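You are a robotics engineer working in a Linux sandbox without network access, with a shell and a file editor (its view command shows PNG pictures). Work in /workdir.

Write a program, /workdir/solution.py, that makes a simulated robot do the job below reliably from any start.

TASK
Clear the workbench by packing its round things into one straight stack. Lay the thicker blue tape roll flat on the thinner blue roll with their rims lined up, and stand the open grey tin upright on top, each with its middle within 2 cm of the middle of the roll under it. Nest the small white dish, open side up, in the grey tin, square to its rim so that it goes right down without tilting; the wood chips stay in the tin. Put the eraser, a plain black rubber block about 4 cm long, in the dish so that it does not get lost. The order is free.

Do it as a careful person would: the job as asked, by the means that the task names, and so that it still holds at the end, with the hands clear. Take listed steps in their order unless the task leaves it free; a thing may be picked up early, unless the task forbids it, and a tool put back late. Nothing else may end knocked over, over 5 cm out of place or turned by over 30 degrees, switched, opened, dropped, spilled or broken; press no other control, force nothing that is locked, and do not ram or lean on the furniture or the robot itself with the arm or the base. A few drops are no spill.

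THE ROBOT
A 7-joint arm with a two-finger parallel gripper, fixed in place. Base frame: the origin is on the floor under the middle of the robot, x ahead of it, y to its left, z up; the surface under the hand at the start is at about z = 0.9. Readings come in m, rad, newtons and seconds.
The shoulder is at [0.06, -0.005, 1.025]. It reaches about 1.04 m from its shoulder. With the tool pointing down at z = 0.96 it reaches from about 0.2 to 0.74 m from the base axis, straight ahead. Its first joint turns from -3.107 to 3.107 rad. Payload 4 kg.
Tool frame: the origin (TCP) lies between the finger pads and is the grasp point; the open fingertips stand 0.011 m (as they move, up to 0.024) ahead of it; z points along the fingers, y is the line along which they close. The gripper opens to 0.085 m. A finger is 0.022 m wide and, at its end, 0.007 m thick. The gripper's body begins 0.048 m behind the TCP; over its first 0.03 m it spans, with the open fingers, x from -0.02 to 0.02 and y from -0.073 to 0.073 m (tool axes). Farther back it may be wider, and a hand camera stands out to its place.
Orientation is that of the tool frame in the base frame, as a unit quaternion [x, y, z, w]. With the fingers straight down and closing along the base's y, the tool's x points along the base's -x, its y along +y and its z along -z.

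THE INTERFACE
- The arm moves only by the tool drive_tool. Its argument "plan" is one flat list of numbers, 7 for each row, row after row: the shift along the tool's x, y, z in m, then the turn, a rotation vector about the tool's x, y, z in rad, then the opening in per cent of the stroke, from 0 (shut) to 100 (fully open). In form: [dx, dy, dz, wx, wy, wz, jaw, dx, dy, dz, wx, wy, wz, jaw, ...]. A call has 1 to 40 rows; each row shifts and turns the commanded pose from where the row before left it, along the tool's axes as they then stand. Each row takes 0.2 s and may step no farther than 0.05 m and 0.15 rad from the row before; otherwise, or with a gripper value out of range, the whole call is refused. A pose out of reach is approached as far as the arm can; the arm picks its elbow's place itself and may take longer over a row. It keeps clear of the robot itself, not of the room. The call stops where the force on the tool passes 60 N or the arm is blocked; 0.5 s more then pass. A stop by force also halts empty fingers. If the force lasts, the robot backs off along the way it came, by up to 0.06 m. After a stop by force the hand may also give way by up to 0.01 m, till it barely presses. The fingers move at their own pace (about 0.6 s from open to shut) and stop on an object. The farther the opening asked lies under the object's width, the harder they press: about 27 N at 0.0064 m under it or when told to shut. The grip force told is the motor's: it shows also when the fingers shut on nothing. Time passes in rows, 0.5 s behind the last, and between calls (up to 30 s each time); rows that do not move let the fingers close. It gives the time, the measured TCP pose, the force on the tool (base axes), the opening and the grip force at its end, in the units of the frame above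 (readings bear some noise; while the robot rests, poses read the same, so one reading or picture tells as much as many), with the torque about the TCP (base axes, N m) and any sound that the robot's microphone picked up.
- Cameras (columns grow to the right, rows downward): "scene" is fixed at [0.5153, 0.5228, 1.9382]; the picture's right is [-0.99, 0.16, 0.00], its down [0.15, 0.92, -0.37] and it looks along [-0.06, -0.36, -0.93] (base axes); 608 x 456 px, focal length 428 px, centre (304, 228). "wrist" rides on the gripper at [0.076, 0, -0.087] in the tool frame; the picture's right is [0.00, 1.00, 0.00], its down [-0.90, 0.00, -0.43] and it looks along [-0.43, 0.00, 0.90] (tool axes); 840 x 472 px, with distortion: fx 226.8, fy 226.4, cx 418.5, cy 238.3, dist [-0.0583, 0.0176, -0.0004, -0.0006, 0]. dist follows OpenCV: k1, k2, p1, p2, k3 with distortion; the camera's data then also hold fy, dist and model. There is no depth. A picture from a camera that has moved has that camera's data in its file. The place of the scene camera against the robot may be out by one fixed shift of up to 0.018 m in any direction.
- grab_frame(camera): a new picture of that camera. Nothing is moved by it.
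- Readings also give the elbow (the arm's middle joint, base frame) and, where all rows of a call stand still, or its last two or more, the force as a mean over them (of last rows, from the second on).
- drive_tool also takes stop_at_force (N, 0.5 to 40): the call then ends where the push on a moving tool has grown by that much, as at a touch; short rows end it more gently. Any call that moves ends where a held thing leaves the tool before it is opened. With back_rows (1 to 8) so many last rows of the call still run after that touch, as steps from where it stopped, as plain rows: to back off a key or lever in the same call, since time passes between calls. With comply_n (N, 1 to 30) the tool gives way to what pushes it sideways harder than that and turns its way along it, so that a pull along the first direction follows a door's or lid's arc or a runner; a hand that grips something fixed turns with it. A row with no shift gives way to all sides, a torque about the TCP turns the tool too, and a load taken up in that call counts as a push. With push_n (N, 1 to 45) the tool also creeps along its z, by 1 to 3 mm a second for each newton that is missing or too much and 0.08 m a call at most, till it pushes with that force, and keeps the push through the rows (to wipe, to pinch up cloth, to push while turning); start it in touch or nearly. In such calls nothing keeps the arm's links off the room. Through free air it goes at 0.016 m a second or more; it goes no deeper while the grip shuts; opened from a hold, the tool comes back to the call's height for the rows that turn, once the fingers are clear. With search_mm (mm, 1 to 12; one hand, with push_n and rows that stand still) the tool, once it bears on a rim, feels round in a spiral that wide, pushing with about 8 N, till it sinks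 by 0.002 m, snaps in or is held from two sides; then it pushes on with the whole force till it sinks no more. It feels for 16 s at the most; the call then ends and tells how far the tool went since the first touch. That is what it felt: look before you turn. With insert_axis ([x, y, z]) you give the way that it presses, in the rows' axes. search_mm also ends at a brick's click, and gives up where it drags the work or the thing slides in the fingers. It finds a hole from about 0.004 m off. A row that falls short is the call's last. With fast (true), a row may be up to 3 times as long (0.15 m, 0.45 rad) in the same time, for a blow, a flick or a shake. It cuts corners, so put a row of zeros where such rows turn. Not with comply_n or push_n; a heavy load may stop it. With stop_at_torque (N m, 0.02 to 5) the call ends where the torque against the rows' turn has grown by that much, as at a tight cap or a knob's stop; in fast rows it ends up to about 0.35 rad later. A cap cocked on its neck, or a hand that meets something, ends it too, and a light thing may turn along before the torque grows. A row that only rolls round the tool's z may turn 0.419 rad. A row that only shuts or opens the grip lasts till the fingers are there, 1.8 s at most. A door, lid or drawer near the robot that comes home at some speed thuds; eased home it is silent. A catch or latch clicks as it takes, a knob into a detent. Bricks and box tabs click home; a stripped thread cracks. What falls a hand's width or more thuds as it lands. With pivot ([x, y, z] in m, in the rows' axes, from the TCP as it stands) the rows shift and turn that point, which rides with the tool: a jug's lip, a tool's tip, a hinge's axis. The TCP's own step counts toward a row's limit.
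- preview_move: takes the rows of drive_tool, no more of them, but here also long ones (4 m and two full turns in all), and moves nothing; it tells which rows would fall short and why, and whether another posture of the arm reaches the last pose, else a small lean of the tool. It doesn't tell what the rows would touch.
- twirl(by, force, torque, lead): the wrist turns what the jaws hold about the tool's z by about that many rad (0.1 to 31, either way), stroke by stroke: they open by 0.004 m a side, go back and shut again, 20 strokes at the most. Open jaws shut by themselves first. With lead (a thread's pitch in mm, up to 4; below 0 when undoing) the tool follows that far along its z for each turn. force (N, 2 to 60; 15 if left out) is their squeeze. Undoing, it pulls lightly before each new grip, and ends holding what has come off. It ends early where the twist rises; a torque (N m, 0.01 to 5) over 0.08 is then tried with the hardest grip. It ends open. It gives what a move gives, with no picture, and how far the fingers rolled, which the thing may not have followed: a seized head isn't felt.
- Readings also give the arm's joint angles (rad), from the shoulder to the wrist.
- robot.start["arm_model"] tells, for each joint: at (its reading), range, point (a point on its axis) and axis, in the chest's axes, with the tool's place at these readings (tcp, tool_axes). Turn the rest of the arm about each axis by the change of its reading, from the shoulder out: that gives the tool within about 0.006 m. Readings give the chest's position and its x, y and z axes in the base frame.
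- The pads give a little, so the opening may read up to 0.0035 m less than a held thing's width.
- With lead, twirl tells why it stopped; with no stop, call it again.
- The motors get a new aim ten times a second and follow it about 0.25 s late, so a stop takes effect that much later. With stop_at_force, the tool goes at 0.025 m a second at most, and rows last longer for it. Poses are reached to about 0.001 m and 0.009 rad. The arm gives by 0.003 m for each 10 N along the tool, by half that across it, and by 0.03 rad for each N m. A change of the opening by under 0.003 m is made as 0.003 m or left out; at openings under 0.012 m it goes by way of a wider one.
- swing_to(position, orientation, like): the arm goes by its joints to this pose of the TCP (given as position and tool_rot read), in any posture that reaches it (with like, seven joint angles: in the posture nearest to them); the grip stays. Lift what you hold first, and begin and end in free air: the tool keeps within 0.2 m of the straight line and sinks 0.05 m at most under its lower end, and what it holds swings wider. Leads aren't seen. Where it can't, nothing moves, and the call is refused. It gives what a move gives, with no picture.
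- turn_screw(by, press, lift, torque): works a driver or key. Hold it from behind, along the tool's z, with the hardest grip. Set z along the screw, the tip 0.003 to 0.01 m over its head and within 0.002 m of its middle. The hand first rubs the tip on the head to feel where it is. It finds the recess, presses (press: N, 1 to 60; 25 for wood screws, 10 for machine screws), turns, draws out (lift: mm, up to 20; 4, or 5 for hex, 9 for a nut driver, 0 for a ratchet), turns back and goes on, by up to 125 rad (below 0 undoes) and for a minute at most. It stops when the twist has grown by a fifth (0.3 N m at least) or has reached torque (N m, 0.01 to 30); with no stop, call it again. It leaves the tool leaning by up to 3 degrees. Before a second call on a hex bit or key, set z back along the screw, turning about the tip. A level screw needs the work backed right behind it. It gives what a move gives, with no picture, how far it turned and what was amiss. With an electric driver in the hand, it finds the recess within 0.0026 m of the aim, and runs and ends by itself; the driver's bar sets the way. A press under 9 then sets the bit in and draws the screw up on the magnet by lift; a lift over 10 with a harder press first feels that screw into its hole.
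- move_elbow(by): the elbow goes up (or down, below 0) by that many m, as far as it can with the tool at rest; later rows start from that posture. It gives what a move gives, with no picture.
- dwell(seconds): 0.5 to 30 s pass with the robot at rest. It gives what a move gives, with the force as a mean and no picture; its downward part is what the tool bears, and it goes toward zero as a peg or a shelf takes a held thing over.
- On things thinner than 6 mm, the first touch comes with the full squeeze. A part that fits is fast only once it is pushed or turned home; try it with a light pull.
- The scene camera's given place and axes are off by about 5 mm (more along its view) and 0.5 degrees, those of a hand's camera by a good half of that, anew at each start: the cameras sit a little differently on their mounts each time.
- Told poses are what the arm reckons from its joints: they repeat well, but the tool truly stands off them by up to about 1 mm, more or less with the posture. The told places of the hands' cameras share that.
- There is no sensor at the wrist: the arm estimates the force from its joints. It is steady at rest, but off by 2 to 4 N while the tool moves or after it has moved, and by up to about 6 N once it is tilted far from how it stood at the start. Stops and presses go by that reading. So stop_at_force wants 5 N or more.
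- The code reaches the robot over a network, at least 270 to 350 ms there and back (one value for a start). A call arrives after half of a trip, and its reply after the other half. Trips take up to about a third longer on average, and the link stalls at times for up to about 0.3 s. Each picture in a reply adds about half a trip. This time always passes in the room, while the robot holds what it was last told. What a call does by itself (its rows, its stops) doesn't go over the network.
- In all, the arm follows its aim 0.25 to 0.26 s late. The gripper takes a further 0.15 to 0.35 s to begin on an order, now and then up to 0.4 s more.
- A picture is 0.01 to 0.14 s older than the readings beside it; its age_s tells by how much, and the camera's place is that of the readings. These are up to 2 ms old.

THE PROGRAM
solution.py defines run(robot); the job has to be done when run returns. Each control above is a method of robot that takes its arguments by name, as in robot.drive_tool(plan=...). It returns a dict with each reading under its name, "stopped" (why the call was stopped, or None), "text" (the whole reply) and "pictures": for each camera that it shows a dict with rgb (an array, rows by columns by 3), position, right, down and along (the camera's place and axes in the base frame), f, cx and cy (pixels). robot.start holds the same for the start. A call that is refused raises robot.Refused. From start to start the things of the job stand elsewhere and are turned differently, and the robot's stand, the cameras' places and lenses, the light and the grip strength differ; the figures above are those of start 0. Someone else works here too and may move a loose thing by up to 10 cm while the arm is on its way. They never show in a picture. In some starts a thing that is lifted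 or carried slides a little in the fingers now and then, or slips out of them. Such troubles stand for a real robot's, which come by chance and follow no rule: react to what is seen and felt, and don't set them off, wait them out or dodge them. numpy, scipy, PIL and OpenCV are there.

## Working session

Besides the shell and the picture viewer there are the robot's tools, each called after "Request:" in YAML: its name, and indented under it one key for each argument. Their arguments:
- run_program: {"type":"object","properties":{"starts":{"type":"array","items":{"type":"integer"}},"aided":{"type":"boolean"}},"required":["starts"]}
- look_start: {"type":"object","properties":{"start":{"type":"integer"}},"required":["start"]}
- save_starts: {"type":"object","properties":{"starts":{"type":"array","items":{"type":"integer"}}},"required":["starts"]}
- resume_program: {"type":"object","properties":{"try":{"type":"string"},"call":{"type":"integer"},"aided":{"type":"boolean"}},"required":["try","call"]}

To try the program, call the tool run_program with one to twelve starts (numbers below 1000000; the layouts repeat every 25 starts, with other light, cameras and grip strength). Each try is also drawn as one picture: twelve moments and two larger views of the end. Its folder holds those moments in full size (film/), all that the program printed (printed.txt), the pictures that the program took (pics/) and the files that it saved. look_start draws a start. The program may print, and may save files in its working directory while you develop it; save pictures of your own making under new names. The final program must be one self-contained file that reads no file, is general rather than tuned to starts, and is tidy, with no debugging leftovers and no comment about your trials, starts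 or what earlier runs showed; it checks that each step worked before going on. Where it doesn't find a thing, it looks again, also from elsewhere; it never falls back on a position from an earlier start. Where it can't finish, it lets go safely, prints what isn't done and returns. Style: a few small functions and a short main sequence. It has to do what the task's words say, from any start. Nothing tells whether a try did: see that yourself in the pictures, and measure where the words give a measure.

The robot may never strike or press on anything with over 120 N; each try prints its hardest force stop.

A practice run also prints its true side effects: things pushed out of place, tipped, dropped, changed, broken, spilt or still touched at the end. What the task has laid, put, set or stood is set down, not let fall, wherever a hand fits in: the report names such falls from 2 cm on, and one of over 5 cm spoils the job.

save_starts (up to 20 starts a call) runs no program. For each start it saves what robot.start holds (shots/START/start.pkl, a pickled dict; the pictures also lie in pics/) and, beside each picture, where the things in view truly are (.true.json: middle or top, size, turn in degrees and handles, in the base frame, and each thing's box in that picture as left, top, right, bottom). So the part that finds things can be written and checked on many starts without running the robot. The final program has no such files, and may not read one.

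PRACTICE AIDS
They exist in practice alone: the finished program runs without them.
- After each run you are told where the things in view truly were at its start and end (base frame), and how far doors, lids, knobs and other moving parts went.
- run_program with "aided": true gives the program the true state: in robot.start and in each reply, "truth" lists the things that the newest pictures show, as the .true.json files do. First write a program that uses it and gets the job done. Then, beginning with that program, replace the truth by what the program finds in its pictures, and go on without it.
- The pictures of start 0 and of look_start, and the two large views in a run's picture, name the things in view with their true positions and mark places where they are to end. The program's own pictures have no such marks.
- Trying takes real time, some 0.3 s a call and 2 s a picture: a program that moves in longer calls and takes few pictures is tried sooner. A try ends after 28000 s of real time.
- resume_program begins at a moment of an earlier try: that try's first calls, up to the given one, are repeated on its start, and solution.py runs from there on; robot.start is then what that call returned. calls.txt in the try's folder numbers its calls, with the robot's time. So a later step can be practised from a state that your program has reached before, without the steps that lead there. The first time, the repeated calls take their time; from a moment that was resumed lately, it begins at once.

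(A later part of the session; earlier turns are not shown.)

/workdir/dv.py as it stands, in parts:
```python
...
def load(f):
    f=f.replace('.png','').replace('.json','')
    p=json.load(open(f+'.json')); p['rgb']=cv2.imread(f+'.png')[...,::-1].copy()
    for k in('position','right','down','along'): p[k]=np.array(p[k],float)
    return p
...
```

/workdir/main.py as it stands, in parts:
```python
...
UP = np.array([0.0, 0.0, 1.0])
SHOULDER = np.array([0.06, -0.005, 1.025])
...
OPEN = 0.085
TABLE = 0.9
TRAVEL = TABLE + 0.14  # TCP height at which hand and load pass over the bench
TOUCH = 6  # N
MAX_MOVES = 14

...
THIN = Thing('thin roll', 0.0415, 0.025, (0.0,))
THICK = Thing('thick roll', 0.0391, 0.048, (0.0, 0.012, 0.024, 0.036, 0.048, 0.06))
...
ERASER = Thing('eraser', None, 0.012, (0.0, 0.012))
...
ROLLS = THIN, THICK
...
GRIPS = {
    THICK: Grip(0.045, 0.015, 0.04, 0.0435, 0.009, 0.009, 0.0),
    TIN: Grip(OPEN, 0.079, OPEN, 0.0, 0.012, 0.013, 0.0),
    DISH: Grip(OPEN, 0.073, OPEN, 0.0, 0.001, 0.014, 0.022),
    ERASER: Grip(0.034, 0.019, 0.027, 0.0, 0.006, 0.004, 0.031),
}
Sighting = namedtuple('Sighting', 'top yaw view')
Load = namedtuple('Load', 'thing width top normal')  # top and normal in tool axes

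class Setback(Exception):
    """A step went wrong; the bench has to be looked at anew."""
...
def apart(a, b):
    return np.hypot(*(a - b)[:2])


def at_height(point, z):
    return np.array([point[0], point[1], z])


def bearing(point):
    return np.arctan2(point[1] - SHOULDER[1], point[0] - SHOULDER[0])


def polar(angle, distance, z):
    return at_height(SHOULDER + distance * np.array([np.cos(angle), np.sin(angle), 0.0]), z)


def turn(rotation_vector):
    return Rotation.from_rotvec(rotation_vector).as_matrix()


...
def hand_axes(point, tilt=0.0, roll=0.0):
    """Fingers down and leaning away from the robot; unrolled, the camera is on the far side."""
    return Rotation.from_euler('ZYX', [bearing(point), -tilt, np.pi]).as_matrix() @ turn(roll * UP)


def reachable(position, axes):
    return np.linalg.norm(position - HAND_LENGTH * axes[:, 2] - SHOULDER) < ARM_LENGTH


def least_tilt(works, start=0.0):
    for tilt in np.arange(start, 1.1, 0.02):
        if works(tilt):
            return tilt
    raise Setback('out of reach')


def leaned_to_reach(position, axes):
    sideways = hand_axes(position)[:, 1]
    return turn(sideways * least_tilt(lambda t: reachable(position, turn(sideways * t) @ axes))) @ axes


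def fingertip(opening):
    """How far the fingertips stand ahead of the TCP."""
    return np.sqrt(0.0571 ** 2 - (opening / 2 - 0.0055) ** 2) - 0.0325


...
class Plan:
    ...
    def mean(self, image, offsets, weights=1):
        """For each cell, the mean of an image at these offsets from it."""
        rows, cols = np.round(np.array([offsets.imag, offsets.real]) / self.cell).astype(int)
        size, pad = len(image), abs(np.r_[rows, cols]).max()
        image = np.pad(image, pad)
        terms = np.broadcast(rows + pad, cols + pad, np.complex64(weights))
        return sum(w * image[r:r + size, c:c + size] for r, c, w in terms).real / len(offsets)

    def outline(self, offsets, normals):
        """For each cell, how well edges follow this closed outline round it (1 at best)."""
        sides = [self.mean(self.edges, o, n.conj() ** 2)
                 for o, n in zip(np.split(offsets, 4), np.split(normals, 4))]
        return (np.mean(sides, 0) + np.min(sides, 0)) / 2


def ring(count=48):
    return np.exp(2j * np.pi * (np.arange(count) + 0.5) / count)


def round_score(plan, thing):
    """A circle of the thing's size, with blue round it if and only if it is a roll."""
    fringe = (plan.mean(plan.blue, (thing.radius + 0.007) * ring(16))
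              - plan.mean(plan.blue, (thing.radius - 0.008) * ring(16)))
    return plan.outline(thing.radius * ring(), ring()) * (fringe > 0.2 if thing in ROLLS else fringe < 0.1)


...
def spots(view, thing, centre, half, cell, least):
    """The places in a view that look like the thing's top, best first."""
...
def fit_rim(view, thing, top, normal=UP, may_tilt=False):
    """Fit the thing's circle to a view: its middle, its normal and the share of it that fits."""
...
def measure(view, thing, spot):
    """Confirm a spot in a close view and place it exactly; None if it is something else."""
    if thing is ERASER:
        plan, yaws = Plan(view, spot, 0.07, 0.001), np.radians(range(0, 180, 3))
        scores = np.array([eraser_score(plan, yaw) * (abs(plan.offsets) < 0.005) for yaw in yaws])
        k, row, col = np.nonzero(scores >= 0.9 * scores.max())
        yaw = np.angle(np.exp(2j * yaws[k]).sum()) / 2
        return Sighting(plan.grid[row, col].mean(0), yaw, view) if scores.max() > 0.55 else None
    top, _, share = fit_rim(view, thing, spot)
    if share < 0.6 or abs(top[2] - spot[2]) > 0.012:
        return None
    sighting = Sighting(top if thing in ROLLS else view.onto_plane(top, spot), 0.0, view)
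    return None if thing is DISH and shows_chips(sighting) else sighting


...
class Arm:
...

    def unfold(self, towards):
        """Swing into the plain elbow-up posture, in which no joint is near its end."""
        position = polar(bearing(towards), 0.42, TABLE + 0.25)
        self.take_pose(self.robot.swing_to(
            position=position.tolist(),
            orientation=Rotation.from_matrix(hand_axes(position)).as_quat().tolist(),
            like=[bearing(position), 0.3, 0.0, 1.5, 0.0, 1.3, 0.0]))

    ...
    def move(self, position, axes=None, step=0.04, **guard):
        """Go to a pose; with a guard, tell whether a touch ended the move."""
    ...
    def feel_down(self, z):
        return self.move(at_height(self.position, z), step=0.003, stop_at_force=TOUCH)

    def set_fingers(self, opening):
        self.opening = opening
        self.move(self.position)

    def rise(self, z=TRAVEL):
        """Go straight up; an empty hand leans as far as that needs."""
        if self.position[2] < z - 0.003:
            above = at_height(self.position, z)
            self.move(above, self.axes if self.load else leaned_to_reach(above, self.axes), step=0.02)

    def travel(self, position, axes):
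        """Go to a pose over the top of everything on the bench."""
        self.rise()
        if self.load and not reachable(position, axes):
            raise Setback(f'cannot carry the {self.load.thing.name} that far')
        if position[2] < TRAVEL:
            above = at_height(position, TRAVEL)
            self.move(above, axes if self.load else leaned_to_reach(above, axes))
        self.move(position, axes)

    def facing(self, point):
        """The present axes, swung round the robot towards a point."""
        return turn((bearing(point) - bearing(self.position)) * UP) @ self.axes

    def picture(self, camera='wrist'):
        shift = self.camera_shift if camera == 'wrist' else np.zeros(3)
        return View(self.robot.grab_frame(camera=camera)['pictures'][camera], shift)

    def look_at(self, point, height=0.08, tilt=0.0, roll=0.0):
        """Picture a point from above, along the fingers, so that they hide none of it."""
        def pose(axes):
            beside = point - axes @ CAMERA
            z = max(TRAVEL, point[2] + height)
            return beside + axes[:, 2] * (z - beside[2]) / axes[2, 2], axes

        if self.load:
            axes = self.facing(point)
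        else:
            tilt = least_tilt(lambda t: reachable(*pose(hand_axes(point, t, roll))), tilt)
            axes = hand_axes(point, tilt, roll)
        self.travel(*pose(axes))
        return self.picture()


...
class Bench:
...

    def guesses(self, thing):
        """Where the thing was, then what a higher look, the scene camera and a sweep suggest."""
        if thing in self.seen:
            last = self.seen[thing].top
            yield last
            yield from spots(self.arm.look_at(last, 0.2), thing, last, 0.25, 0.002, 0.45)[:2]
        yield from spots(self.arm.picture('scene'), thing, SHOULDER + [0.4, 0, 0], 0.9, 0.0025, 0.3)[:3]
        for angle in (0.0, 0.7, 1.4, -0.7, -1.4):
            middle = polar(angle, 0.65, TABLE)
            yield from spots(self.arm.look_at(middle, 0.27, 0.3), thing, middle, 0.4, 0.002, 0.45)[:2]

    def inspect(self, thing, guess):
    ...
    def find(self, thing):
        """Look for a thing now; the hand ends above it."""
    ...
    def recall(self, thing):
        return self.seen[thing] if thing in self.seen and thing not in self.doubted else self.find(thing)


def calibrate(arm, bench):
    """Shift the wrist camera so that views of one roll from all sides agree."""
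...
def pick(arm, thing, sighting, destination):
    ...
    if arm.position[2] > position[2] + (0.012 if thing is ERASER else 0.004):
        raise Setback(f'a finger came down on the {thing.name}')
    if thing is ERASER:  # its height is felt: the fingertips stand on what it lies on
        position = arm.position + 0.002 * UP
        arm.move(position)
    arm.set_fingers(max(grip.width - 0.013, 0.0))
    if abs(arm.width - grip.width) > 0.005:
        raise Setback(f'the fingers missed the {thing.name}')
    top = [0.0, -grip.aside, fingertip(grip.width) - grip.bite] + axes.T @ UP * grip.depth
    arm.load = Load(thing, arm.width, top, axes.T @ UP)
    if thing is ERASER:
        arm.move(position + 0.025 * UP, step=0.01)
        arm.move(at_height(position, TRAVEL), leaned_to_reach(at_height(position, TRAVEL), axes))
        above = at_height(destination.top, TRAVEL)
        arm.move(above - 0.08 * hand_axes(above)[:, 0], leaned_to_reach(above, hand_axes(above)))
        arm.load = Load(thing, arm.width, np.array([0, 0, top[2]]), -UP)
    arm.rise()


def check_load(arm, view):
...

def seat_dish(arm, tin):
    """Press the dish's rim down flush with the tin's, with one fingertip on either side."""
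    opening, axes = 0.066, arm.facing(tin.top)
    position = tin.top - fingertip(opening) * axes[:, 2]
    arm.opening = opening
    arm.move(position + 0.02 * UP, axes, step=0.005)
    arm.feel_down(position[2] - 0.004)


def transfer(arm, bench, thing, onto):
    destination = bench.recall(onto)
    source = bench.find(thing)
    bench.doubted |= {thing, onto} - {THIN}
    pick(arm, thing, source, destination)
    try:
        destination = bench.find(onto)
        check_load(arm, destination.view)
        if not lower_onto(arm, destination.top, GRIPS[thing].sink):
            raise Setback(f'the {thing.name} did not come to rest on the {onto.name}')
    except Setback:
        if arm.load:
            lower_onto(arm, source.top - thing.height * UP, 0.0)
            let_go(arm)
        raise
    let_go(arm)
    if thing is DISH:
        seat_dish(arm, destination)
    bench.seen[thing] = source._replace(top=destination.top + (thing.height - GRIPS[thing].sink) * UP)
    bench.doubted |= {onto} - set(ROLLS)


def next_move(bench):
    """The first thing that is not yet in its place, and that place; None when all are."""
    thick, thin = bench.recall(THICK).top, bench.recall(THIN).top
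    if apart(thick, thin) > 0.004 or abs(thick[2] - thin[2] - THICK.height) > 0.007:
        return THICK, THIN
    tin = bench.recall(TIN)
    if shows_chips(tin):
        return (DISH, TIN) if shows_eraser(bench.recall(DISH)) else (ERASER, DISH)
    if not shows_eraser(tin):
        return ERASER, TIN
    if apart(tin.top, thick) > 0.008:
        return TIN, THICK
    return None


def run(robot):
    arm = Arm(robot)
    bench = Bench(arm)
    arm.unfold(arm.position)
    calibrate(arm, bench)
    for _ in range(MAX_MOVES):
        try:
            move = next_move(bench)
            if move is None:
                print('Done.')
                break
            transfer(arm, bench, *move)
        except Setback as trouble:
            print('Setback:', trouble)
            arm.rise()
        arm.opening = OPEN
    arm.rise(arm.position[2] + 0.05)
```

```bash
cd /workdir && grep -v "  mv" runs/011_start3/log.txt | cut -c1-170 | head -20; echo; cut -c1-210 runs/011_start18/log.txt | head -110
```

```text
  7.3 swing [ 0.9  0.2  0.   1.2 -0.   1.7  0. ] None
 12.5    fit thick roll moved [  0.4  -0.2 -10. ] err [ 138.4 -220.2  -57. ] share 1.00
 12.5 FOUND thick roll [0.5834 0.1848 0.938 ] err [ 138.4 -220.2  -57. ]  calls 5
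 27.5    fit thick roll moved [ 1.2 -2.1  0. ] err [ 139.7 -222.3  -57. ] share 1.00
 27.5    fit thick roll moved [-0.  -0.4  0.1] err [ 138.4 -220.6  -57. ] share 1.00
 27.5    fit thick roll moved [1.7 1.6 0.1] err [ 140.1 -218.6  -57. ] share 1.00
 27.5    fit thick roll moved [-8.1 -2.9  0.7] err [ 130.3 -223.1  -56.3] share 0.93
 29.8    fit thick roll moved [-0.1 -0.3 -9.9] err [ 138.4 -220.5  -56.9] share 1.00
 29.8 FOUND thick roll [0.5834 0.1845 0.9381] err [ 138.4 -220.5  -56.9]  calls 2
 45.0    fit thick roll moved [ 1.2 -1.8 -0.1] err [ 139.6 -222.3  -56.9] share 1.00
 45.0    fit thick roll moved [0.2 0.1 0. ] err [ 138.6 -220.4  -56.9] share 1.00
 45.0    fit thick roll moved [ 2.   1.7 -0.4] err [ 140.4 -218.9  -57.2] share 1.00
 45.0    fit thick roll moved [-8.  -2.9  0.7] err [ 130.4 -223.4  -56.2] share 0.93
 47.9    fit thick roll moved [  0.1   0.1 -10. ] err [ 138.4 -220.4  -57. ] share 1.00
 47.9 FOUND thick roll [0.5834 0.1846 0.938 ] err [ 138.4 -220.4  -57. ]  calls 2
 64.0    fit thick roll moved [ 1.3 -2.1 -0.1] err [ 139.7 -222.5  -57.1] share 1.00
 64.0    fit thick roll moved [0.3 0.3 0. ] err [ 138.7 -220.1  -57. ] share 1.00
 64.0    fit thick roll moved [ 1.7  1.7 -0. ] err [ 140.2 -218.7  -57. ] share 1.00
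 64.0    fit thick roll moved [-7.9 -2.8  0.7] err [ 130.5 -223.2  -56.3] share 0.96
 64.0 END cpu 2 thick roll [0.445, 0.405, 0.971] t0 | thin roll [0.585, 0.184, 0.912] t0 | tin [0.732, -0.032, 0.93] t0 | dish [0.496, -0.001, 0.918] t0 | eraser [0.268, 

  7.8 swing [-0.1  0.3 -0.   1.2  0.   1.7  0. ] None
 11.3   mv 3   [ 0.6606 -0.1481  1.0872] F [-1.1, 0.7, 2.6] w 0.0852 j [-0.2  0.8  0.1  0.5 -0.   1.8  0. ]  
 13.2   mv 5   [ 0.6568 -0.1804  1.0395] F [0.3, 0.5, 3.6] w 0.0852 j [-0.3  0.8  0.1  0.6 -0.   1.7  0. ]  
 13.2    fit thick roll moved [  0.3  -0.4 -14.5] err [ 129.3 -426.4  -61.5] share 1.00
 17.2   mv 7   [0.5416 0.1954 1.0873] F [-0.5, 0.1, 3.5] w 0.0852 j [ 0.3  0.5 -0.1  1.   0.1  1.6 -0. ]  
 18.9   mv 9   [0.532  0.1895 1.0651] F [-0.8, -1.4, 0.8] w 0.0852 j [ 0.3  0.5 -0.1  1.2  0.1  1.5 -0. ]  
 18.9    fit thick roll moved [-0.5  0.4 -3. ] err [ 3.5 -2.6 -2. ] share 1.00
 18.9 FOUND thick roll [0.6045 0.2194 0.993 ] err [ 3.5 -2.6 -2. ]  calls 9
 22.8   mv 11   [0.6213 0.1441 1.0729] F [-0.4, -0.2, 0.1] w 0.0852 j [ 0.1  0.7 -0.4  0.8  0.2  1.7  1.4]  
 26.7   mv 13   [0.5332 0.1898 1.0739] F [1.3, -1.0, 0.9] w 0.0852 j [ 0.3  0.5 -0.1  1.1  0.1  1.5 -0. ]  
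 30.5   mv 15   [0.5635 0.2829 1.0726] F [-1.3, -0.1, -1.2] w 0.0852 j [ 0.6  0.7  0.2  0.8 -0.1  1.7 -1.5]  
 34.6   mv 17   [0.4685 0.1623 1.0746] F [-2.2, 2.3, 0.5] w 0.0852 j [ 0.5 -0.1  0.1  2.  -0.   0.6  0. ]  
 34.6    fit thick roll moved [-0.4  4.7  0. ] err [ 3.1  2.1 -2. ] share 1.00
 34.6    fit thick roll moved [ 0.   0.1 -0.1] err [ 3.5 -2.5 -2.1] share 1.00
 34.6    fit thick roll moved [-4.4 -1.2  0.1] err [-0.9 -3.8 -1.9] share 1.00
 34.6    fit thick roll moved [0.7 0.5 1. ] err [ 4.2 -2.  -1. ] share 0.92
 34.6 CALIB [-3.   2.5 -0.9]
 39.2   mv 20   [ 0.6676 -0.1812  1.0413] F [-0.3, 0.0, 1.6] w 0.0852 j [-0.2  0.9  0.4  0.5 -0.3  1.8  0.1]  
 39.2    fit thin roll moved [-0.5 -0.2 -1. ] err [-0.  -0.2 -0.5] share 0.99
 39.2 FOUND thin roll [ 0.729  -0.2012  0.924 ] err [-0.  -0.2 -0.5]  calls 3
 43.1   mv 22   [0.5331 0.19   1.0745] F [0.5, -1.3, 2.2] w 0.0852 j [ 0.5  0.5  0.2  1.1 -0.1  1.5  0.1]  
 43.1    fit thick roll moved [ 0.   0.8 -1.1] err [ 0.5 -0.3 -0.1] share 1.00
 43.1 FOUND thick roll [0.6015 0.2217 0.9949] err [ 0.5 -0.3 -0.1]  calls 2
 43.1 PICK thick roll
 45.2   mv 24   [0.6145 0.1795 1.0409] F [-0.8, -0.5, 4.0] w 0.0452 j [ 0.4  0.5  0.2  1.2 -0.1  1.2  0.2]  
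 46.2   mv 25   [0.615  0.1799 1.032 ] F [-0.9, 2.1, 3.4] w 0.0452 j [ 0.4  0.5  0.2  1.2 -0.1  1.2  0.2]  
 49.3   mv 26 G [0.615  0.1797 1.0007] F [-1.9, 0.7, 1.0] w 0.0452 j [ 0.4  0.5  0.2  1.3 -0.1  1.1  0.2]  
 51.0   mv 27   [0.615  0.1796 1.0009] F [-1.7, 0.1, 1.0] w 0.0156 j [ 0.4  0.5  0.2  1.3 -0.1  1.1  0.2]  
 52.2   mv 28   [0.6147 0.18   1.0407] F [-0.5, 0.8, -2.5] w 0.0156 j [ 0.4  0.5  0.2  1.2 -0.1  1.2  0.2]  
 52.2 PICKED tool tilt 13 w 0.0156 thick roll [0.601, 0.222, 1.011] t1
 55.1   mv 29   [ 0.6279 -0.18    1.0405] F [-0.1, 1.3, -0.3] w 0.0156 j [-0.1  0.6  0.4  1.2 -0.3  1.3  0.3]  
 55.1    fit thin roll moved [ 0.6 -0.  -1.5] err [ 0.6 -0.2 -1. ] share 0.99
 55.1 FOUND thin roll [ 0.7296 -0.2012  0.9235] err [ 0.6 -0.2 -1. ]  calls 2
 55.1    HELD thick roll moved [ 0.4 -0.7 -0.3] err [ 0.2 -0.4 -1.5] share 0.72 normal [0.06 0.03 1.  ] tilt 4 true 1
 57.4   mv 31   [ 0.7216 -0.2413  1.0408] F [-1.8, 0.1, -1.8] w 0.0156 j [-0.3  0.9  0.3  0.5 -0.3  1.6  0.3]  
 58.6   mv 32   [ 0.7212 -0.2408  0.9904] F [-1.9, -0.4, -1.5] w 0.0156 j [-0.2  0.9  0.4  0.7 -0.4  1.4  0.3]  
 60.9   mv 33 G [ 0.7203 -0.2417  0.9797] F [0.5, -0.1, 2.6] w 0.0156 j [-0.2  0.9  0.4  0.7 -0.4  1.3  0.3] stopped in row 7: the force on the tool changed by as much as was asked; the commanded pos 
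 60.9 LETGO thick roll [0.733, -0.199, 0.95] t1
 62.3   mv 34   [ 0.7203 -0.2417  0.9796] F [0.6, 0.0, 2.1] w 0.0399 j [-0.2  0.9  0.4  0.7 -0.4  1.3  0.3]  
 64.0   mv 35   [ 0.7202 -0.2412  1.0091] F [-0.9, 1.5, 0.8] w 0.0399 j [-0.3  0.9  0.4  0.6 -0.4  1.4  0.3]  
 64.0 LOOSE thick roll [0.733, -0.199, 0.949] t0
 65.7   mv 36   [ 0.7203 -0.2412  1.0396] F [-1.3, -0.6, 2.7] w 0.0852 j [-0.3  0.9  0.4  0.5 -0.4  1.5  0.3]  
 67.2   mv 37   [ 0.6567 -0.1791  1.0515] F [0.9, 0.2, 1.1] w 0.0852 j [-0.2  0.8  0.4  0.6 -0.3  1.8  0.1]  
 67.2    fit thick roll moved [0.4 0.1 1. ] err [ 0.  -0.6  0. ] share 1.00
 67.2 FOUND thick roll [ 0.733  -0.1996  0.973 ] err [ 0.  -0.6  0. ]  calls 3
 71.7   mv 40   [ 0.3114 -0.0178  1.0402] F [0.1, 0.7, 0.6] w 0.0852 j [ 0.2 -0.1  0.3  2.   0.   1.3 -0. ]  
 75.2   mv 42   [ 0.6587 -0.1633  1.1133] F [-1.1, 0.9, 1.9] w 0.0852 j [-0.2  0.8  0.4  0.5 -0.3  1.8  0.1]  
 75.2    fit tin moved [ 1.1  0.5 -1.9] err [144.6  35.5  71.1] share 1.00
 75.2 FOUND tin [ 0.7306 -0.1933  1.033 ] err [144.6  35.7  73. ] chips 0.00 dark 0.00 calls 5
 81.8   mv 45   [0.572  0.4483 1.039 ] F [0.2, 0.3, 0.6] w 0.0852 j [ 0.8  0.9  0.2  0.6 -0.2  1.6  0.1]  
 81.8 FOUND eraser [0.6334 0.505  0.912 ] err [ 0.4  1.  -8. ] yaw err 0.6 calls 3
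 81.8 PICK eraser
 85.0   mv 47   [0.6295 0.5019 1.0393] F [-2.0, 0.6, 0.1] w 0.034 j [ 0.7  0.9  0.1  0.5 -0.1  1.3  1. ]  
 86.7   mv 48   [0.6291 0.5016 0.9553] F [-1.6, 0.2, 1.8] w 0.034 j [ 0.8  1.   0.1  0.5 -0.1  1.3  1. ]  
 89.9   mv 49 G [0.6296 0.5017 0.9305] F [-2.0, -0.4, 3.1] w 0.034 j [ 0.8  1.   0.1  0.6 -0.1  1.2  1. ] stopped in row 12: the force on the tool changed by as much as was asked; the commanded po 
 91.0   mv 50   [0.6296 0.5015 0.9314] F [-2.1, -0.4, 1.4] w 0.034 j [ 0.8  1.   0.1  0.6 -0.1  1.2  1. ]  
 92.6   mv 51   [0.6294 0.502  0.9338] F [-1.3, -0.1, 3.2] w 0.0201 j [ 0.8  1.   0.1  0.6 -0.1  1.3  1. ]  
 94.0   mv 52   [0.6301 0.5017 0.9565] F [-0.1, 1.2, -0.6] w 0.0196 j [ 0.7  1.   0.1  0.5 -0.1  1.3  1. ]  
 95.6   mv 53   [0.6307 0.5022 1.0393] F [-1.0, 1.9, -1.1] w 0.0196 j [ 0.7  0.9  0.1  0.5 -0.1  1.3  1. ]  
100.5   mv 54   [ 0.6525 -0.1711  1.0404] F [0.9, 1.6, 0.1] w 0.0192 j [-0.   0.6  0.5  1.  -0.3  1.3  0.2]  
100.5 PICKED tool tilt 11 w 0.0192 eraser [0.655, -0.171, 1.02] t7
101.8   mv 55   [ 0.6388 -0.1676  1.1132] F [-2.0, 0.1, 0.0] w 0.0192 j [-0.1  0.6  0.5  0.9 -0.3  1.5  0.2]  
101.8    fit tin moved [-0.2  0.4 -0.1] err [136.8  34.5  72.9] share 0.94
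101.8 FOUND tin [ 0.7228 -0.1945  1.033 ] err [136.8  34.5  73. ] chips 0.00 dark 0.00 calls 2
103.8   mv 57   [ 0.7164 -0.1934  1.0711] F [-1.5, 1.0, 1.9] w 0.0189 j [-0.2  0.9  0.5  0.5 -0.4  1.6  0.1]  
108.5   mv 58 G [ 0.7161 -0.1928  1.0162] F [0.0, 1.0, 2.9] w 0.0189 j [-0.1  0.8  0.5  0.7 -0.4  1.4  0.2]  
109.8   mv 59   [ 0.7158 -0.1929  1.0403] F [-1.3, 0.6, 0.9] w 0.0189 j [-0.1  0.8  0.5  0.6 -0.4  1.5  0.2]  
109.8 SAY Setback: cannot carry the eraser that far
115.0   mv 60   [0.5569 0.4362 1.0401] F [-0.2, 0.3, 2.7] w 0.0848 j [ 0.8  0.7  0.3  0.8 -0.2  1.4  0.1]  
115.0 SAY Setback: the eraser slipped out of the fingers
116.8   mv 61   [0.562  0.4426 1.0396] F [-2.1, 0.3, 1.3] w 0.0848 j [ 0.8  0.8  0.3  0.6 -0.2  1.6  0.1]  
118.6   mv 63   [0.5455 0.4414 1.0403] F [-0.6, -0.5, 0.0] w 0.0848 j [ 0.8  0.8  0.3  0.6 -0.2  1.6  0.1]  
120.5   mv 65   [0.5441 0.4274 1.1114] F [-0.6, 1.4, 0.0] w 0.0848 j [ 0.8  0.7  0.3  0.6 -0.2  1.6  0.1]  
124.3   mv 68   [0.5509 0.4482 1.0401] F [-0.8, 0.0, -0.2] w 0.0848 j [ 0.8  0.9  0.3  0.6 -0.2  1.6  0.1]  
129.7   mv 70   [ 0.6711 -0.1151  1.0402] F [-0.2, 0.0, 1.5] w 0.0848 j [-0.1  0.8  0.4  0.6 -0.3  1.7  0.1]  
135.6   mv 72   [0.3988 0.4754 1.04  ] F [-1.4, 2.7, 1.1] w 0.0848 j [ 1.   0.7  0.2  0.9 -0.1  1.6  0.1]  
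140.8   mv 74   [ 0.547  -0.0038  1.1705] F [-1.9, 1.4, 2.8] w 0.0848 j [ 0.4  0.2  0.6  1.3 -0.1  1.4  0.1]  
144.5   mv 76   [ 0.6621 -0.11    1.0407] F [0.7, -0.8, 0.4] w 0.0848 j [-0.   0.8  0.6  0.7 -0.4  1.7  0.2]  
149.8   mv 78   [0.4327 0.3096 1.1704] F [-0.7, 1.1, -1.0] w 0.0848 j [ 0.9  0.2  0.3  1.3 -0.1  1.4  0.1]  
153.5   mv 80   [0.5221 0.444  1.041 ] F [1.2, 1.2, 0.8] w 0.0848 j [ 0.8  0.8  0.3  0.6 -0.2  1.7  0.1]  
157.6   mv 82   [0.1421 0.4758 1.1713] F [0.2, 0.9, 1.9] w 0.0848 j [ 1.5  0.2  0.1  1.3 -0.   1.4  0. ]  
160.9   mv 84   [0.2254 0.4476 1.0412] F [-2.0, 2.4, 2.6] w 0.0848 j [ 1.4  0.4  0.2  1.4 -0.1  1.4  0.1]  
167.9   mv 86   [ 0.432  -0.3163  1.1698] F [-2.2, -0.3, 1.5] w 0.0848 j [-0.   0.3  1.   1.3 -0.3  1.4  0.2]  
170.7   mv 88   [ 0.4196 -0.4434  1.0395] F [-1.7, 1.5, 3.0] w 0.0848 j [-0.5  0.7  0.9  1.  -0.5  1.6  0.3]  
174.1   mv 90   [ 0.1411 -0.4824  1.1695] F [0.0, -1.1, 2.0] w 0.0848 j [-0.6  0.3  1.2  1.3 -0.4  1.4  0.3]  
174.1 SAY Setback: cannot find the eraser
184.1   mv 92   [0.5628 0.4427 1.0415] F [-2.6, -0.7, 0.5] w 0.0848 j [ 0.9  0.9  0.5  0.6 -0.4  1.6  0.1]  
186.7   mv 94   [0.5452 0.4286 1.1139] F [-0.9, -0.9, 1.4] w 0.0848 j [ 0.9  0.7  0.5  0.6 -0.4  1.7  0.1]  
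190.4   mv 97   [0.5525 0.4497 1.0411] F [-0.4, 0.9, 1.7] w 0.0848 j [ 0.9  0.9  0.5  0.6 -0.4  1.6  0.1]  
192.7   mv 99   [0.4024 0.4725 1.0416] F [0.2, 1.8, 0.7] w 0.0848 j [ 1.1  0.7  0.5  0.9 -0.3  1.6  0.2]  
197.8   mv 101   [ 0.6727 -0.1148  1.0406] F [-1.9, 0.3, 0.5] w 0.0848 j [-0.   0.9  0.7  0.6 -0.5  1.8  0.2]  
200.6   mv 103   [ 0.5462 -0.0039  1.1701] F [0.2, 1.1, 1.2] w 0.0848 j [ 0.6  0.2  0.8  1.3 -0.2  1.4  0.2]  
203.5   mv 105   [ 0.6647 -0.1104  1.0408] F [-1.2, 0.6, -0.5] w 0.0848 j [ 0.   0.8  0.7  0.7 -0.5  1.7  0.2]  
208.1   mv 107   [0.4311 0.3102 1.1702] F [-0.7, 0.8, 1.4] w 0.0848 j [ 1.1  0.2  0.5  1.3 -0.1  1.4  0.1]  
211.0   mv 109   [0.5207 0.4449 1.0411] F [-0.8, 0.9, 2.8] w 0.0848 j [ 0.9  0.9  0.4  0.6 -0.3  1.7  0.1]  
214.9   mv 111   [0.1418 0.4759 1.1704] F [-2.1, 2.2, 1.1] w 0.0848 j [ 1.6  0.2  0.3  1.3 -0.1  1.3  0.1]  
217.5   mv 113   [0.2204 0.4474 1.0403] F [-0.5, 1.4, 2.3] w 0.0848 j [ 1.5  0.4  0.4  1.4 -0.2  1.4  0.1]  
223.8   mv 115   [ 0.4312 -0.3176  1.169 ] F [-0.7, 1.6, 1.9] w 0.0848 j [ 0.   0.3  1.1  1.3 -0.3  1.4  0.3]  
227.3   mv 117   [ 0.4194 -0.4397  1.0414] F [-1.1, 1.0, 0.4] w 0.0848 j [-0.5  0.8  1.   1.  -0.6  1.7  0.4]  
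231.3   mv 119   [ 0.1421 -0.4832  1.1685] F [0.1, 0.9, 2.8] w 0.0848 j [-0.6  0.3  1.3  1.3 -0.4  1.4  0.4]  
231.3 SAY Setback: cannot find the eraser
240.6   mv 121   [0.5626 0.4439 1.0416] F [-0.9, 0.3, 2.4] w 0.0848 j [ 0.9  0.9  0.6  0.6 -0.5  1.6  0.2]  
242.5   mv 123   [0.545  0.4279 1.1145] F [0.8, 0.7, 1.4] w 0.0848 j [ 0.9  0.8  0.7  0.6 -0.5  1.7  0.2]  
244.5   mv 125   [0.5461 0.4434 1.0416] F [-2.1, 0.9, 1.0] w 0.0848 j [ 0.9  0.9  0.6  0.5 -0.5  1.7  0.2]  
247.8   mv 128   [0.5534 0.4489 1.0415] F [-1.1, -0.1, 1.9] w 0.0848 j [ 0.9  0.9  0.6  0.6 -0.5  1.6  0.2]  
249.8   mv 130   [0.5254 0.4872 1.042 ] F [-0.4, 0.0, 1.3] w 0.0848 j [ 1.   0.9  0.6  0.6 -0.5  1.6  0.2]  
254.7   mv 132   [ 0.673  -0.1155  1.0405] F [-2.0, 1.0, 1.2] w 0.0848 j [ 0.   0.9  0.7  0.6 -0.6  1.8  0.2]  
257.4   mv 134   [ 0.5464 -0.0039  1.1703] F [2.2, 1.9, 1.3] w 0.0848 j [ 0.6  0.2  0.9  1.3 -0.2  1.4  0.2]  
261.0   mv 136   [ 0.6665 -0.1096  1.0417] F [-0.4, -0.7, 1.9] w 0.0848 j [ 0.1  0.9  0.8  0.7 -0.6  1.7  0.2]  
266.3   mv 138   [0.4328 0.3105 1.171 ] F [-0.3, -0.2, -0.1] w 0.0848 j [ 1.2  0.2  0.6  1.3 -0.2  1.4  0.1]  
```

```bash
cd /workdir && python3 - <<'E'
s=open('main.py').read()
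def rep(a,b):
    global s
    assert s.count(a)==1,(s.count(a),a)
    s=s.replace(a,b)
rep('''    fringe = (plan.mean(plan.blue, (thing.radius + 0.007) * ring(16))
              - plan.mean(plan.blue, (thing.radius - 0.008) * ring(16)))
    return plan.outline(thing.radius * ring(), ring()) * (fringe > 0.2 if thing in ROLLS else fringe < 0.1)
''','''    core, inner, fringe, outer = (plan.mean(plan.blue, size * thing.radius * ring(16))
                                  for size in (0.45, 0.82, 1.17, 1.5))
    if thing in ROLLS:
        coloured = fringe - inner > 0.2
    else:
        coloured = np.max([inner, fringe, outer], 0) - core < 0.27
    return plan.outline(thing.radius * ring(), ring()) * coloured
''')
rep("Load = namedtuple('Load', 'thing width top normal')  # top and normal in tool axes",
    "Load = namedtuple('Load', 'thing width foot origin')  # foot: in tool axes; origin: the pose of the grip")
rep('''    if share < 0.6 or abs(top[2] - spot[2]) > 0.012:
        return None
''','''    if share < 0.6 or abs(top[2] - spot[2]) > 0.012:
        return None
    if thing is THICK and top[2] < TABLE + THICK.height - 0.005:  # the thin roll, taken for a smaller one
        return None
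''')
rep('''    def unfold(self, towards):
        """Swing into the plain elbow-up posture, in which no joint is near its end."""
        position = polar(bearing(towards), 0.42, TABLE + 0.25)
''','''    def keeps_level(self):
        return self.load is not None and self.load.thing is not ERASER

    def unfold(self):
        """Swing into the plain elbow-up posture, in which no joint is near its end."""
        position = polar(bearing(self.position), 0.45, TABLE + 0.25)
''')
rep('''        """Go straight up; an empty hand leans as far as that needs."""
        if self.position[2] < z - 0.003:
            above = at_height(self.position, z)
            self.move(above, self.axes if self.load else leaned_to_reach(above, self.axes), step=0.02)
''','''        if self.position[2] < z - 0.003:
            self.move(*self.within_reach(at_height(self.position, z), self.axes), step=0.02)
''')
rep('''    def rise(self''','''    def within_reach(self, position, axes):
        """This pose, leaned as far as the reach demands and the load allows."""
        sideways = hand_axes(position)[:, 1]
        tilt = least_tilt(lambda t: reachable(position, turn(t * sideways) @ axes))
        if self.keeps_level() and tilt > 0.05:
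            raise Setback(f'cannot carry the {self.load.thing.name} that far')
        return position, turn(tilt * sideways) @ axes

    def rise(self''')
rep('''def leaned_to_reach(position, axes):
    sideways = hand_axes(position)[:, 1]
    return turn(sideways * least_tilt(lambda t: reachable(position, turn(sideways * t) @ axes))) @ axes


''','')
rep('''        if self.load and not reachable(position, axes):
            raise Setback(f'cannot carry the {self.load.thing.name} that far')
        if position[2] < TRAVEL:
            above = at_height(position, TRAVEL)
            self.move(above, axes if self.load else leaned_to_reach(above, axes))
        self.move(position, axes)
''','''        if position[2] < self.position[2] - 0.003:
            self.move(*self.within_reach(at_height(position, max(position[2], TRAVEL)), axes))
        if position[2] < TRAVEL or np.linalg.norm(position - self.position) > 0.001 or True:
            self.move(*self.within_reach(position, axes))
''')
rep('''        if position[2] < self.position[2] - 0.003:
            self.move(*self.within_reach(at_height(position, max(position[2], TRAVEL)), axes))
        if position[2] < TRAVEL or np.linalg.norm(position - self.position) > 0.001 or True:
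            self.move(*self.within_reach(position, axes))
''','''        if position[2] < TRAVEL:
            self.move(*self.within_reach(at_height(position, TRAVEL), axes))
        self.move(*self.within_reach(position, axes))
''')
rep('''        if self.load:
            axes = self.facing(point)
''','''        if self.keeps_level():
            axes = self.facing(point)
''')
rep('''    def guesses(self, thing):
        """Where the thing was, then what a higher look, the scene camera and a sweep suggest."""
        if thing in self.seen:
            last = self.seen[thing].top
            yield last
            yield from spots(self.arm.look_at(last, 0.2), thing, last, 0.25, 0.002, 0.45)[:2]
        yield from spots(self.arm.picture('scene'), thing, SHOULDER + [0.4, 0, 0], 0.9, 0.0025, 0.3)[:3]
        for angle in (0.0, 0.7, 1.4, -0.7, -1.4):
            middle = polar(angle, 0.65, TABLE)
            yield from spots(self.arm.look_at(middle, 0.27, 0.3), thing, middle, 0.4, 0.002, 0.45)[:2]
''','''    def likely(self, view, thing, centre, half):
        """The best few spots in a wide view; those where something else stands come last."""
        others = [sighting.top for other, sighting in self.seen.items() if other is not thing]
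        found = spots(view, thing, centre, half, 0.0025, 0.35)[:3]
        return sorted(found, key=lambda spot: any(apart(spot, top) < 0.05 for top in others))

    def guesses(self, thing):
        """Where the thing was, then what a higher look, the scene camera and a sweep suggest."""
        if thing in self.seen:
            last = self.seen[thing].top
            yield last
            yield from self.likely(self.arm.look_at(last, 0.2), thing, last, 0.25)
        yield from self.likely(self.arm.picture('scene'), thing, SHOULDER + [0.4, 0, 0], 0.9)
        for angle in (0.0, 0.7, 1.4, -0.7, -1.4):
            middle = polar(angle, 0.65, TABLE)
            yield from self.likely(self.arm.look_at(middle, 0.27, 0.3), thing, middle, 0.4)
''')
i=s.index("    top = [0.0, -grip.aside"); j=s.index("def seat_dish")
s=s[:i]+'''    foot = axes.T @ (sighting.top - thing.height * UP - position)
    if thing is ERASER:
        foot = (fingertip(grip.width) + 0.001) * UP
    arm.load = Load(thing, arm.width, foot, (position, axes))
    arm.move(position + 0.025 * UP, step=0.01)


def check_load(arm, view):
    """See how a round load really sits in the fingers."""
    thing = arm.load.thing
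    expected = arm.position + arm.axes @ arm.load.foot + thing.height * UP
    top, normal, share = fit_rim(view, thing, expected)
    tilted = fit_rim(view, thing, expected, may_tilt=True)
    if tilted[2] > share + 0.1:
        top, normal, share = tilted
    if share > 0.5:
        arm.load = arm.load._replace(foot=arm.axes.T @ (top - thing.height * normal - arm.position))


def let_go(arm):
    release, arm.load = GRIPS[arm.load.thing].release, None
    arm.set_fingers(release)
    arm.move(*arm.within_reach(arm.position + 0.035 * UP, arm.axes), step=0.01)


def put_back(arm):
    position, axes = arm.load.origin
    arm.travel(position + 0.02 * UP, axes)
    arm.feel_down(position[2] - 0.01)
    let_go(arm)


def lower_onto(arm, point, sink):
    """Lower the load's foot onto a point, and tell whether it came to bear where it should."""
    axes = arm.facing(point)
    if arm.keeps_level():
        check_load(arm, arm.picture())
    else:
        axes = arm.within_reach(point + 0.04 * UP, hand_axes(point))[1]
    position = point - axes @ arm.load.foot
    arm.travel(position + 0.012 * UP, axes)
    touched = arm.feel_down(position[2] - sink - 0.012)
    return touched and arm.position[2] < position[2] - sink + 0.009


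'''+s[j:]
rep('''        check_load(arm, destination.view)
''','')
rep('''            lower_onto(arm, source.top - thing.height * UP, 0.0)
            let_go(arm)
''','''            put_back(arm)
''')
rep('''    thick, thin = bench.recall(THICK).top, bench.recall(THIN).top
''','''    thin, thick = bench.recall(THIN).top, bench.recall(THICK).top
''')
rep('''    arm.unfold(arm.position)
    calibrate(arm, bench)
''','''    arm.unfold()
    bench.find(THIN)
    calibrate(arm, bench)
    bench.doubted = {THIN, THICK}
''')
rep('''            arm.rise()
        arm.opening = OPEN
''','''            if 'cannot find' in str(trouble) or arm.load:
                break
            arm.rise()
            arm.unfold()
''')
rep("MAX_MOVES = 14","MAX_MOVES = 9")
open('main.py','w').write(s)
E
cat > show.sh <<'E'
for d in "$@"; do echo "== $d"; grep -vE "  mv .*\] +$|  mv .*changed by as much|    fit .*share (1.00|0.9)|swing|PICK |LETGO" $d/log.txt | sed 's/  */ /g; s/\[ /[/g' | cut -c1-${W:-150}; done
E
cat main.py debug.py > solution.py; python3 -c "import solution"
```

```text
(no output)
```

Request:
run_program:
  starts: [3,12,24]
  aided: true

```text
start 3: the program ran to its end; ended at 191 s after 120 calls; force stops 0; side effects: none; picture: runs/012_start3/film.png
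truly, at the start (base frame, m): blue masking tape roll middle [0.445, 0.405, 0.971], turned -45.0 degrees; masking tape middle [0.585, 0.184, 0.912], turned 29.0 degrees; scrap tin middle [0.732, -0.032, 0.93], turned 10.0 degrees; white oil dish middle [0.496, -0.001, 0.918], turned 3.0 degrees; black eraser middle [0.268, 0.627, 0.914], turned -39.0 degrees; mahogany offcut middle [0.193, 0.317, 0.933], turned -90.0 degrees; blue pencil middle [0.346, 0.356, 0.906], turned -117.0 degrees; fret spacing card middle [0.389, 0.246, 0.902], turned -107.0 degrees; inner handscrew handle middle [0.345, 0.425, 0.927], turned to -0.0 degrees (shut 0.0, open 360.0); wooden handscrew clamp middle [0.402, 0.422, 0.925], turned -108.0 degrees; spiral notepad middle [0.301, 0.464, 0.905], turned -111.0 degrees; handscrew jaw middle [0.455, 0.421, 0.925], turned to -0.0 degrees (shut -12.0, open 38.0); loose ebony fretboard middle [0.233, 0.518, 0.912], turned -132.0 degrees; outer handscrew handle middle [0.518, 0.369, 0.926], turned to -0.0 degrees (shut 0.0, open 360.0); green bench mat middle [0.212, 0.519, 0.901], turned -45.0 degrees; small glue bottle middle [0.211, 0.555, 0.911], turned -133.0 degrees
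truly, at the end (base frame, m): blue masking tape roll middle [0.587, 0.185, 0.949], turned -67.0 degrees; masking tape middle [0.585, 0.184, 0.912], turned 29.0 degrees; scrap tin middle [0.593, 0.188, 1.003], turned 32.0 degrees; white oil dish middle [0.593, 0.187, 1.015], turned 6.0 degrees; black eraser middle [0.592, 0.188, 1.006], turned -180.0 degrees; fret spacing card middle [0.389, 0.246, 0.902], turned -107.0 degrees; outer handscrew handle middle [0.518, 0.369, 0.926], turned to -0.0 degrees (shut 0.0, open 360.0); handscrew jaw middle [0.455, 0.421, 0.925], turned to -0.0 degrees (shut -12.0, open 38.0); blue pencil middle [0.346, 0.356, 0.906], turned -117.0 degrees; wooden handscrew clamp middle [0.402, 0.422, 0.925], turned -108.0 degrees; inner handscrew handle middle [0.345, 0.425, 0.927], turned to -0.0 degrees (shut 0.0, open 360.0); mahogany offcut middle [0.193, 0.317, 0.933], turned -90.0 degrees
truly, parts that move: inner handscrew handle turns from 0 (shut) to 360 (open) degrees: -0 at the start, -0 to -0 on the way, -0 at the end; handscrew jaw turns from -12 (shut) to 38 (open) degrees: -0 at the start, -0 to -0 on the way, -0 at the end; outer handscrew handle turns from 0 (shut) to 360 (open) degrees: -0 at the start, -0 to -0 on the way, -0 at the end; blue bar clamp pad slides from 0 (shut) to 25 (open) mm: -0 at the start, -0 to -0 on the way, -0 at the end; blue bar clamp jaw slides from 0 (shut) to 420 (open) mm: 0 at the start, 0 to 0 on the way, 0 at the end; blue bar clamp handle turns from 0 (shut) to 360 (open) degrees: -0 at the start, -0 to -0 on the way, -0 at the end
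Done.

start 12: the program crashed; ended at 0 s after 1 calls; force stops 0; side effects: none; picture: runs/012_start12/film.png
truly, at the start (base frame, m): blue masking tape roll middle [0.48, 0.441, 0.971], turned -45.0 degrees; masking tape middle [0.822, 0.263, 0.912], turned -4.0 degrees; scrap tin middle [0.736, -0.029, 0.93], turned -153.0 degrees; white oil dish middle [0.704, 0.169, 0.918], turned -84.0 degrees; black eraser middle [0.303, 0.663, 0.914], turned -39.0 degrees; fret spacing card middle [0.425, 0.281, 0.902], turned -107.0 degrees; wood chip middle [0.728, -0.013, 0.908], turned -153.0 degrees
truly, at the end (base frame, m): blue masking tape roll middle [0.48, 0.441, 0.971], turned -45.0 degrees; masking tape middle [0.822, 0.263, 0.912], turned -4.0 degrees; scrap tin middle [0.736, -0.029, 0.93], turned -153.0 degrees; white oil dish middle [0.704, 0.169, 0.918], turned -84.0 degrees; black eraser middle [0.303, 0.663, 0.914], turned -39.0 degrees; fret spacing card middle [0.425, 0.281, 0.902], turned -107.0 degrees; wood chip middle [0.728, -0.013, 0.908], turned -153.0 degrees
Traceback (most recent call last):
  File "solution.py", line 657, in run
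    try: _run(_Robot(robot))
         ~~~~^^^^^^^^^^^^^^^
  File "solution.py", line 573, in run
    arm.unfold()
    ~~~~~~~~~~^^
  File "solution.py", line 296, in unfold
    self.take_pose(self.robot.swing_to(
                   ~~~~~~~~~~~~~~~~~~~^
  File "solution.py", line 618, in swing_to
    r=s.r.swing_to(**k); _S['n']+=1; _note(r); _log('swing',np.round(r['joint angles'],1),r['stopped']); return r
Refused: it found no way there; nothing moved

start 24: the program ran to its end; ended at 229 s after 133 calls; force stops 0; side effects: chip tipped; picture: runs/012_start24/film.png
truly, at the start (base frame, m): blue masking tape roll middle [0.516, 0.405, 0.971], turned -45.0 degrees; masking tape middle [0.831, 0.273, 0.912], turned -123.0 degrees; scrap tin middle [0.729, -0.135, 0.93], turned -43.0 degrees; white oil dish middle [0.589, 0.073, 0.918], turned 68.0 degrees; black eraser middle [0.338, 0.627, 0.914], turned -39.0 degrees; fret spacing card middle [0.46, 0.246, 0.902], turned -107.0 degrees; mahogany offcut middle [0.263, 0.317, 0.933], turned -90.0 degrees; blue pencil middle [0.416, 0.356, 0.906], turned -117.0 degrees; blue bar clamp middle [0.495, -0.014, 0.734], turned -45.0 degrees
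truly, at the end (base frame, m): blue masking tape roll middle [0.833, 0.273, 0.949], turned -64.0 degrees; masking tape middle [0.831, 0.273, 0.912], turned -123.0 degrees; scrap tin middle [0.833, 0.274, 1.003], turned -6.0 degrees; white oil dish middle [0.832, 0.272, 1.018], turned 91.0 degrees; black eraser middle [0.832, 0.275, 1.009], turned -153.0 degrees; outer handscrew handle middle [0.588, 0.369, 0.926], turned to -0.0 degrees (shut 0.0, open 360.0); handscrew jaw middle [0.525, 0.421, 0.925], turned to -0.0 degrees (shut -12.0, open 38.0); fret spacing card middle [0.46, 0.246, 0.902], turned -107.0 degrees; wooden handscrew clamp middle [0.473, 0.422, 0.925], turned -108.0 degrees; blue pencil middle [0.416, 0.356, 0.906], turned -117.0 degrees; inner handscrew handle middle [0.416, 0.425, 0.927], turned to 0.0 degrees (shut 0.0, open 360.0)
truly, parts that move: outer handscrew handle turns from 0 (shut) to 360 (open) degrees: -0 at the start, -0 to -0 on the way, -0 at the end; blue bar clamp pad slides from 0 (shut) to 25 (open) mm: -0 at the start, -0 to -0 on the way, -0 at the end; blue bar clamp jaw slides from 0 (shut) to 420 (open) mm: 0 at the start, 0 to 0 on the way, 0 at the end; handscrew jaw turns from -12 (shut) to 38 (open) degrees: -0 at the start, -0 to -0 on the way, -0 at the end; inner handscrew handle turns from 0 (shut) to 360 (open) degrees: -0 at the start, -0 to -0 on the way, 0 at the end
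Setback: the tin slipped out of the fingers
Setback: the tin slipped out of the fingers
Done.
```

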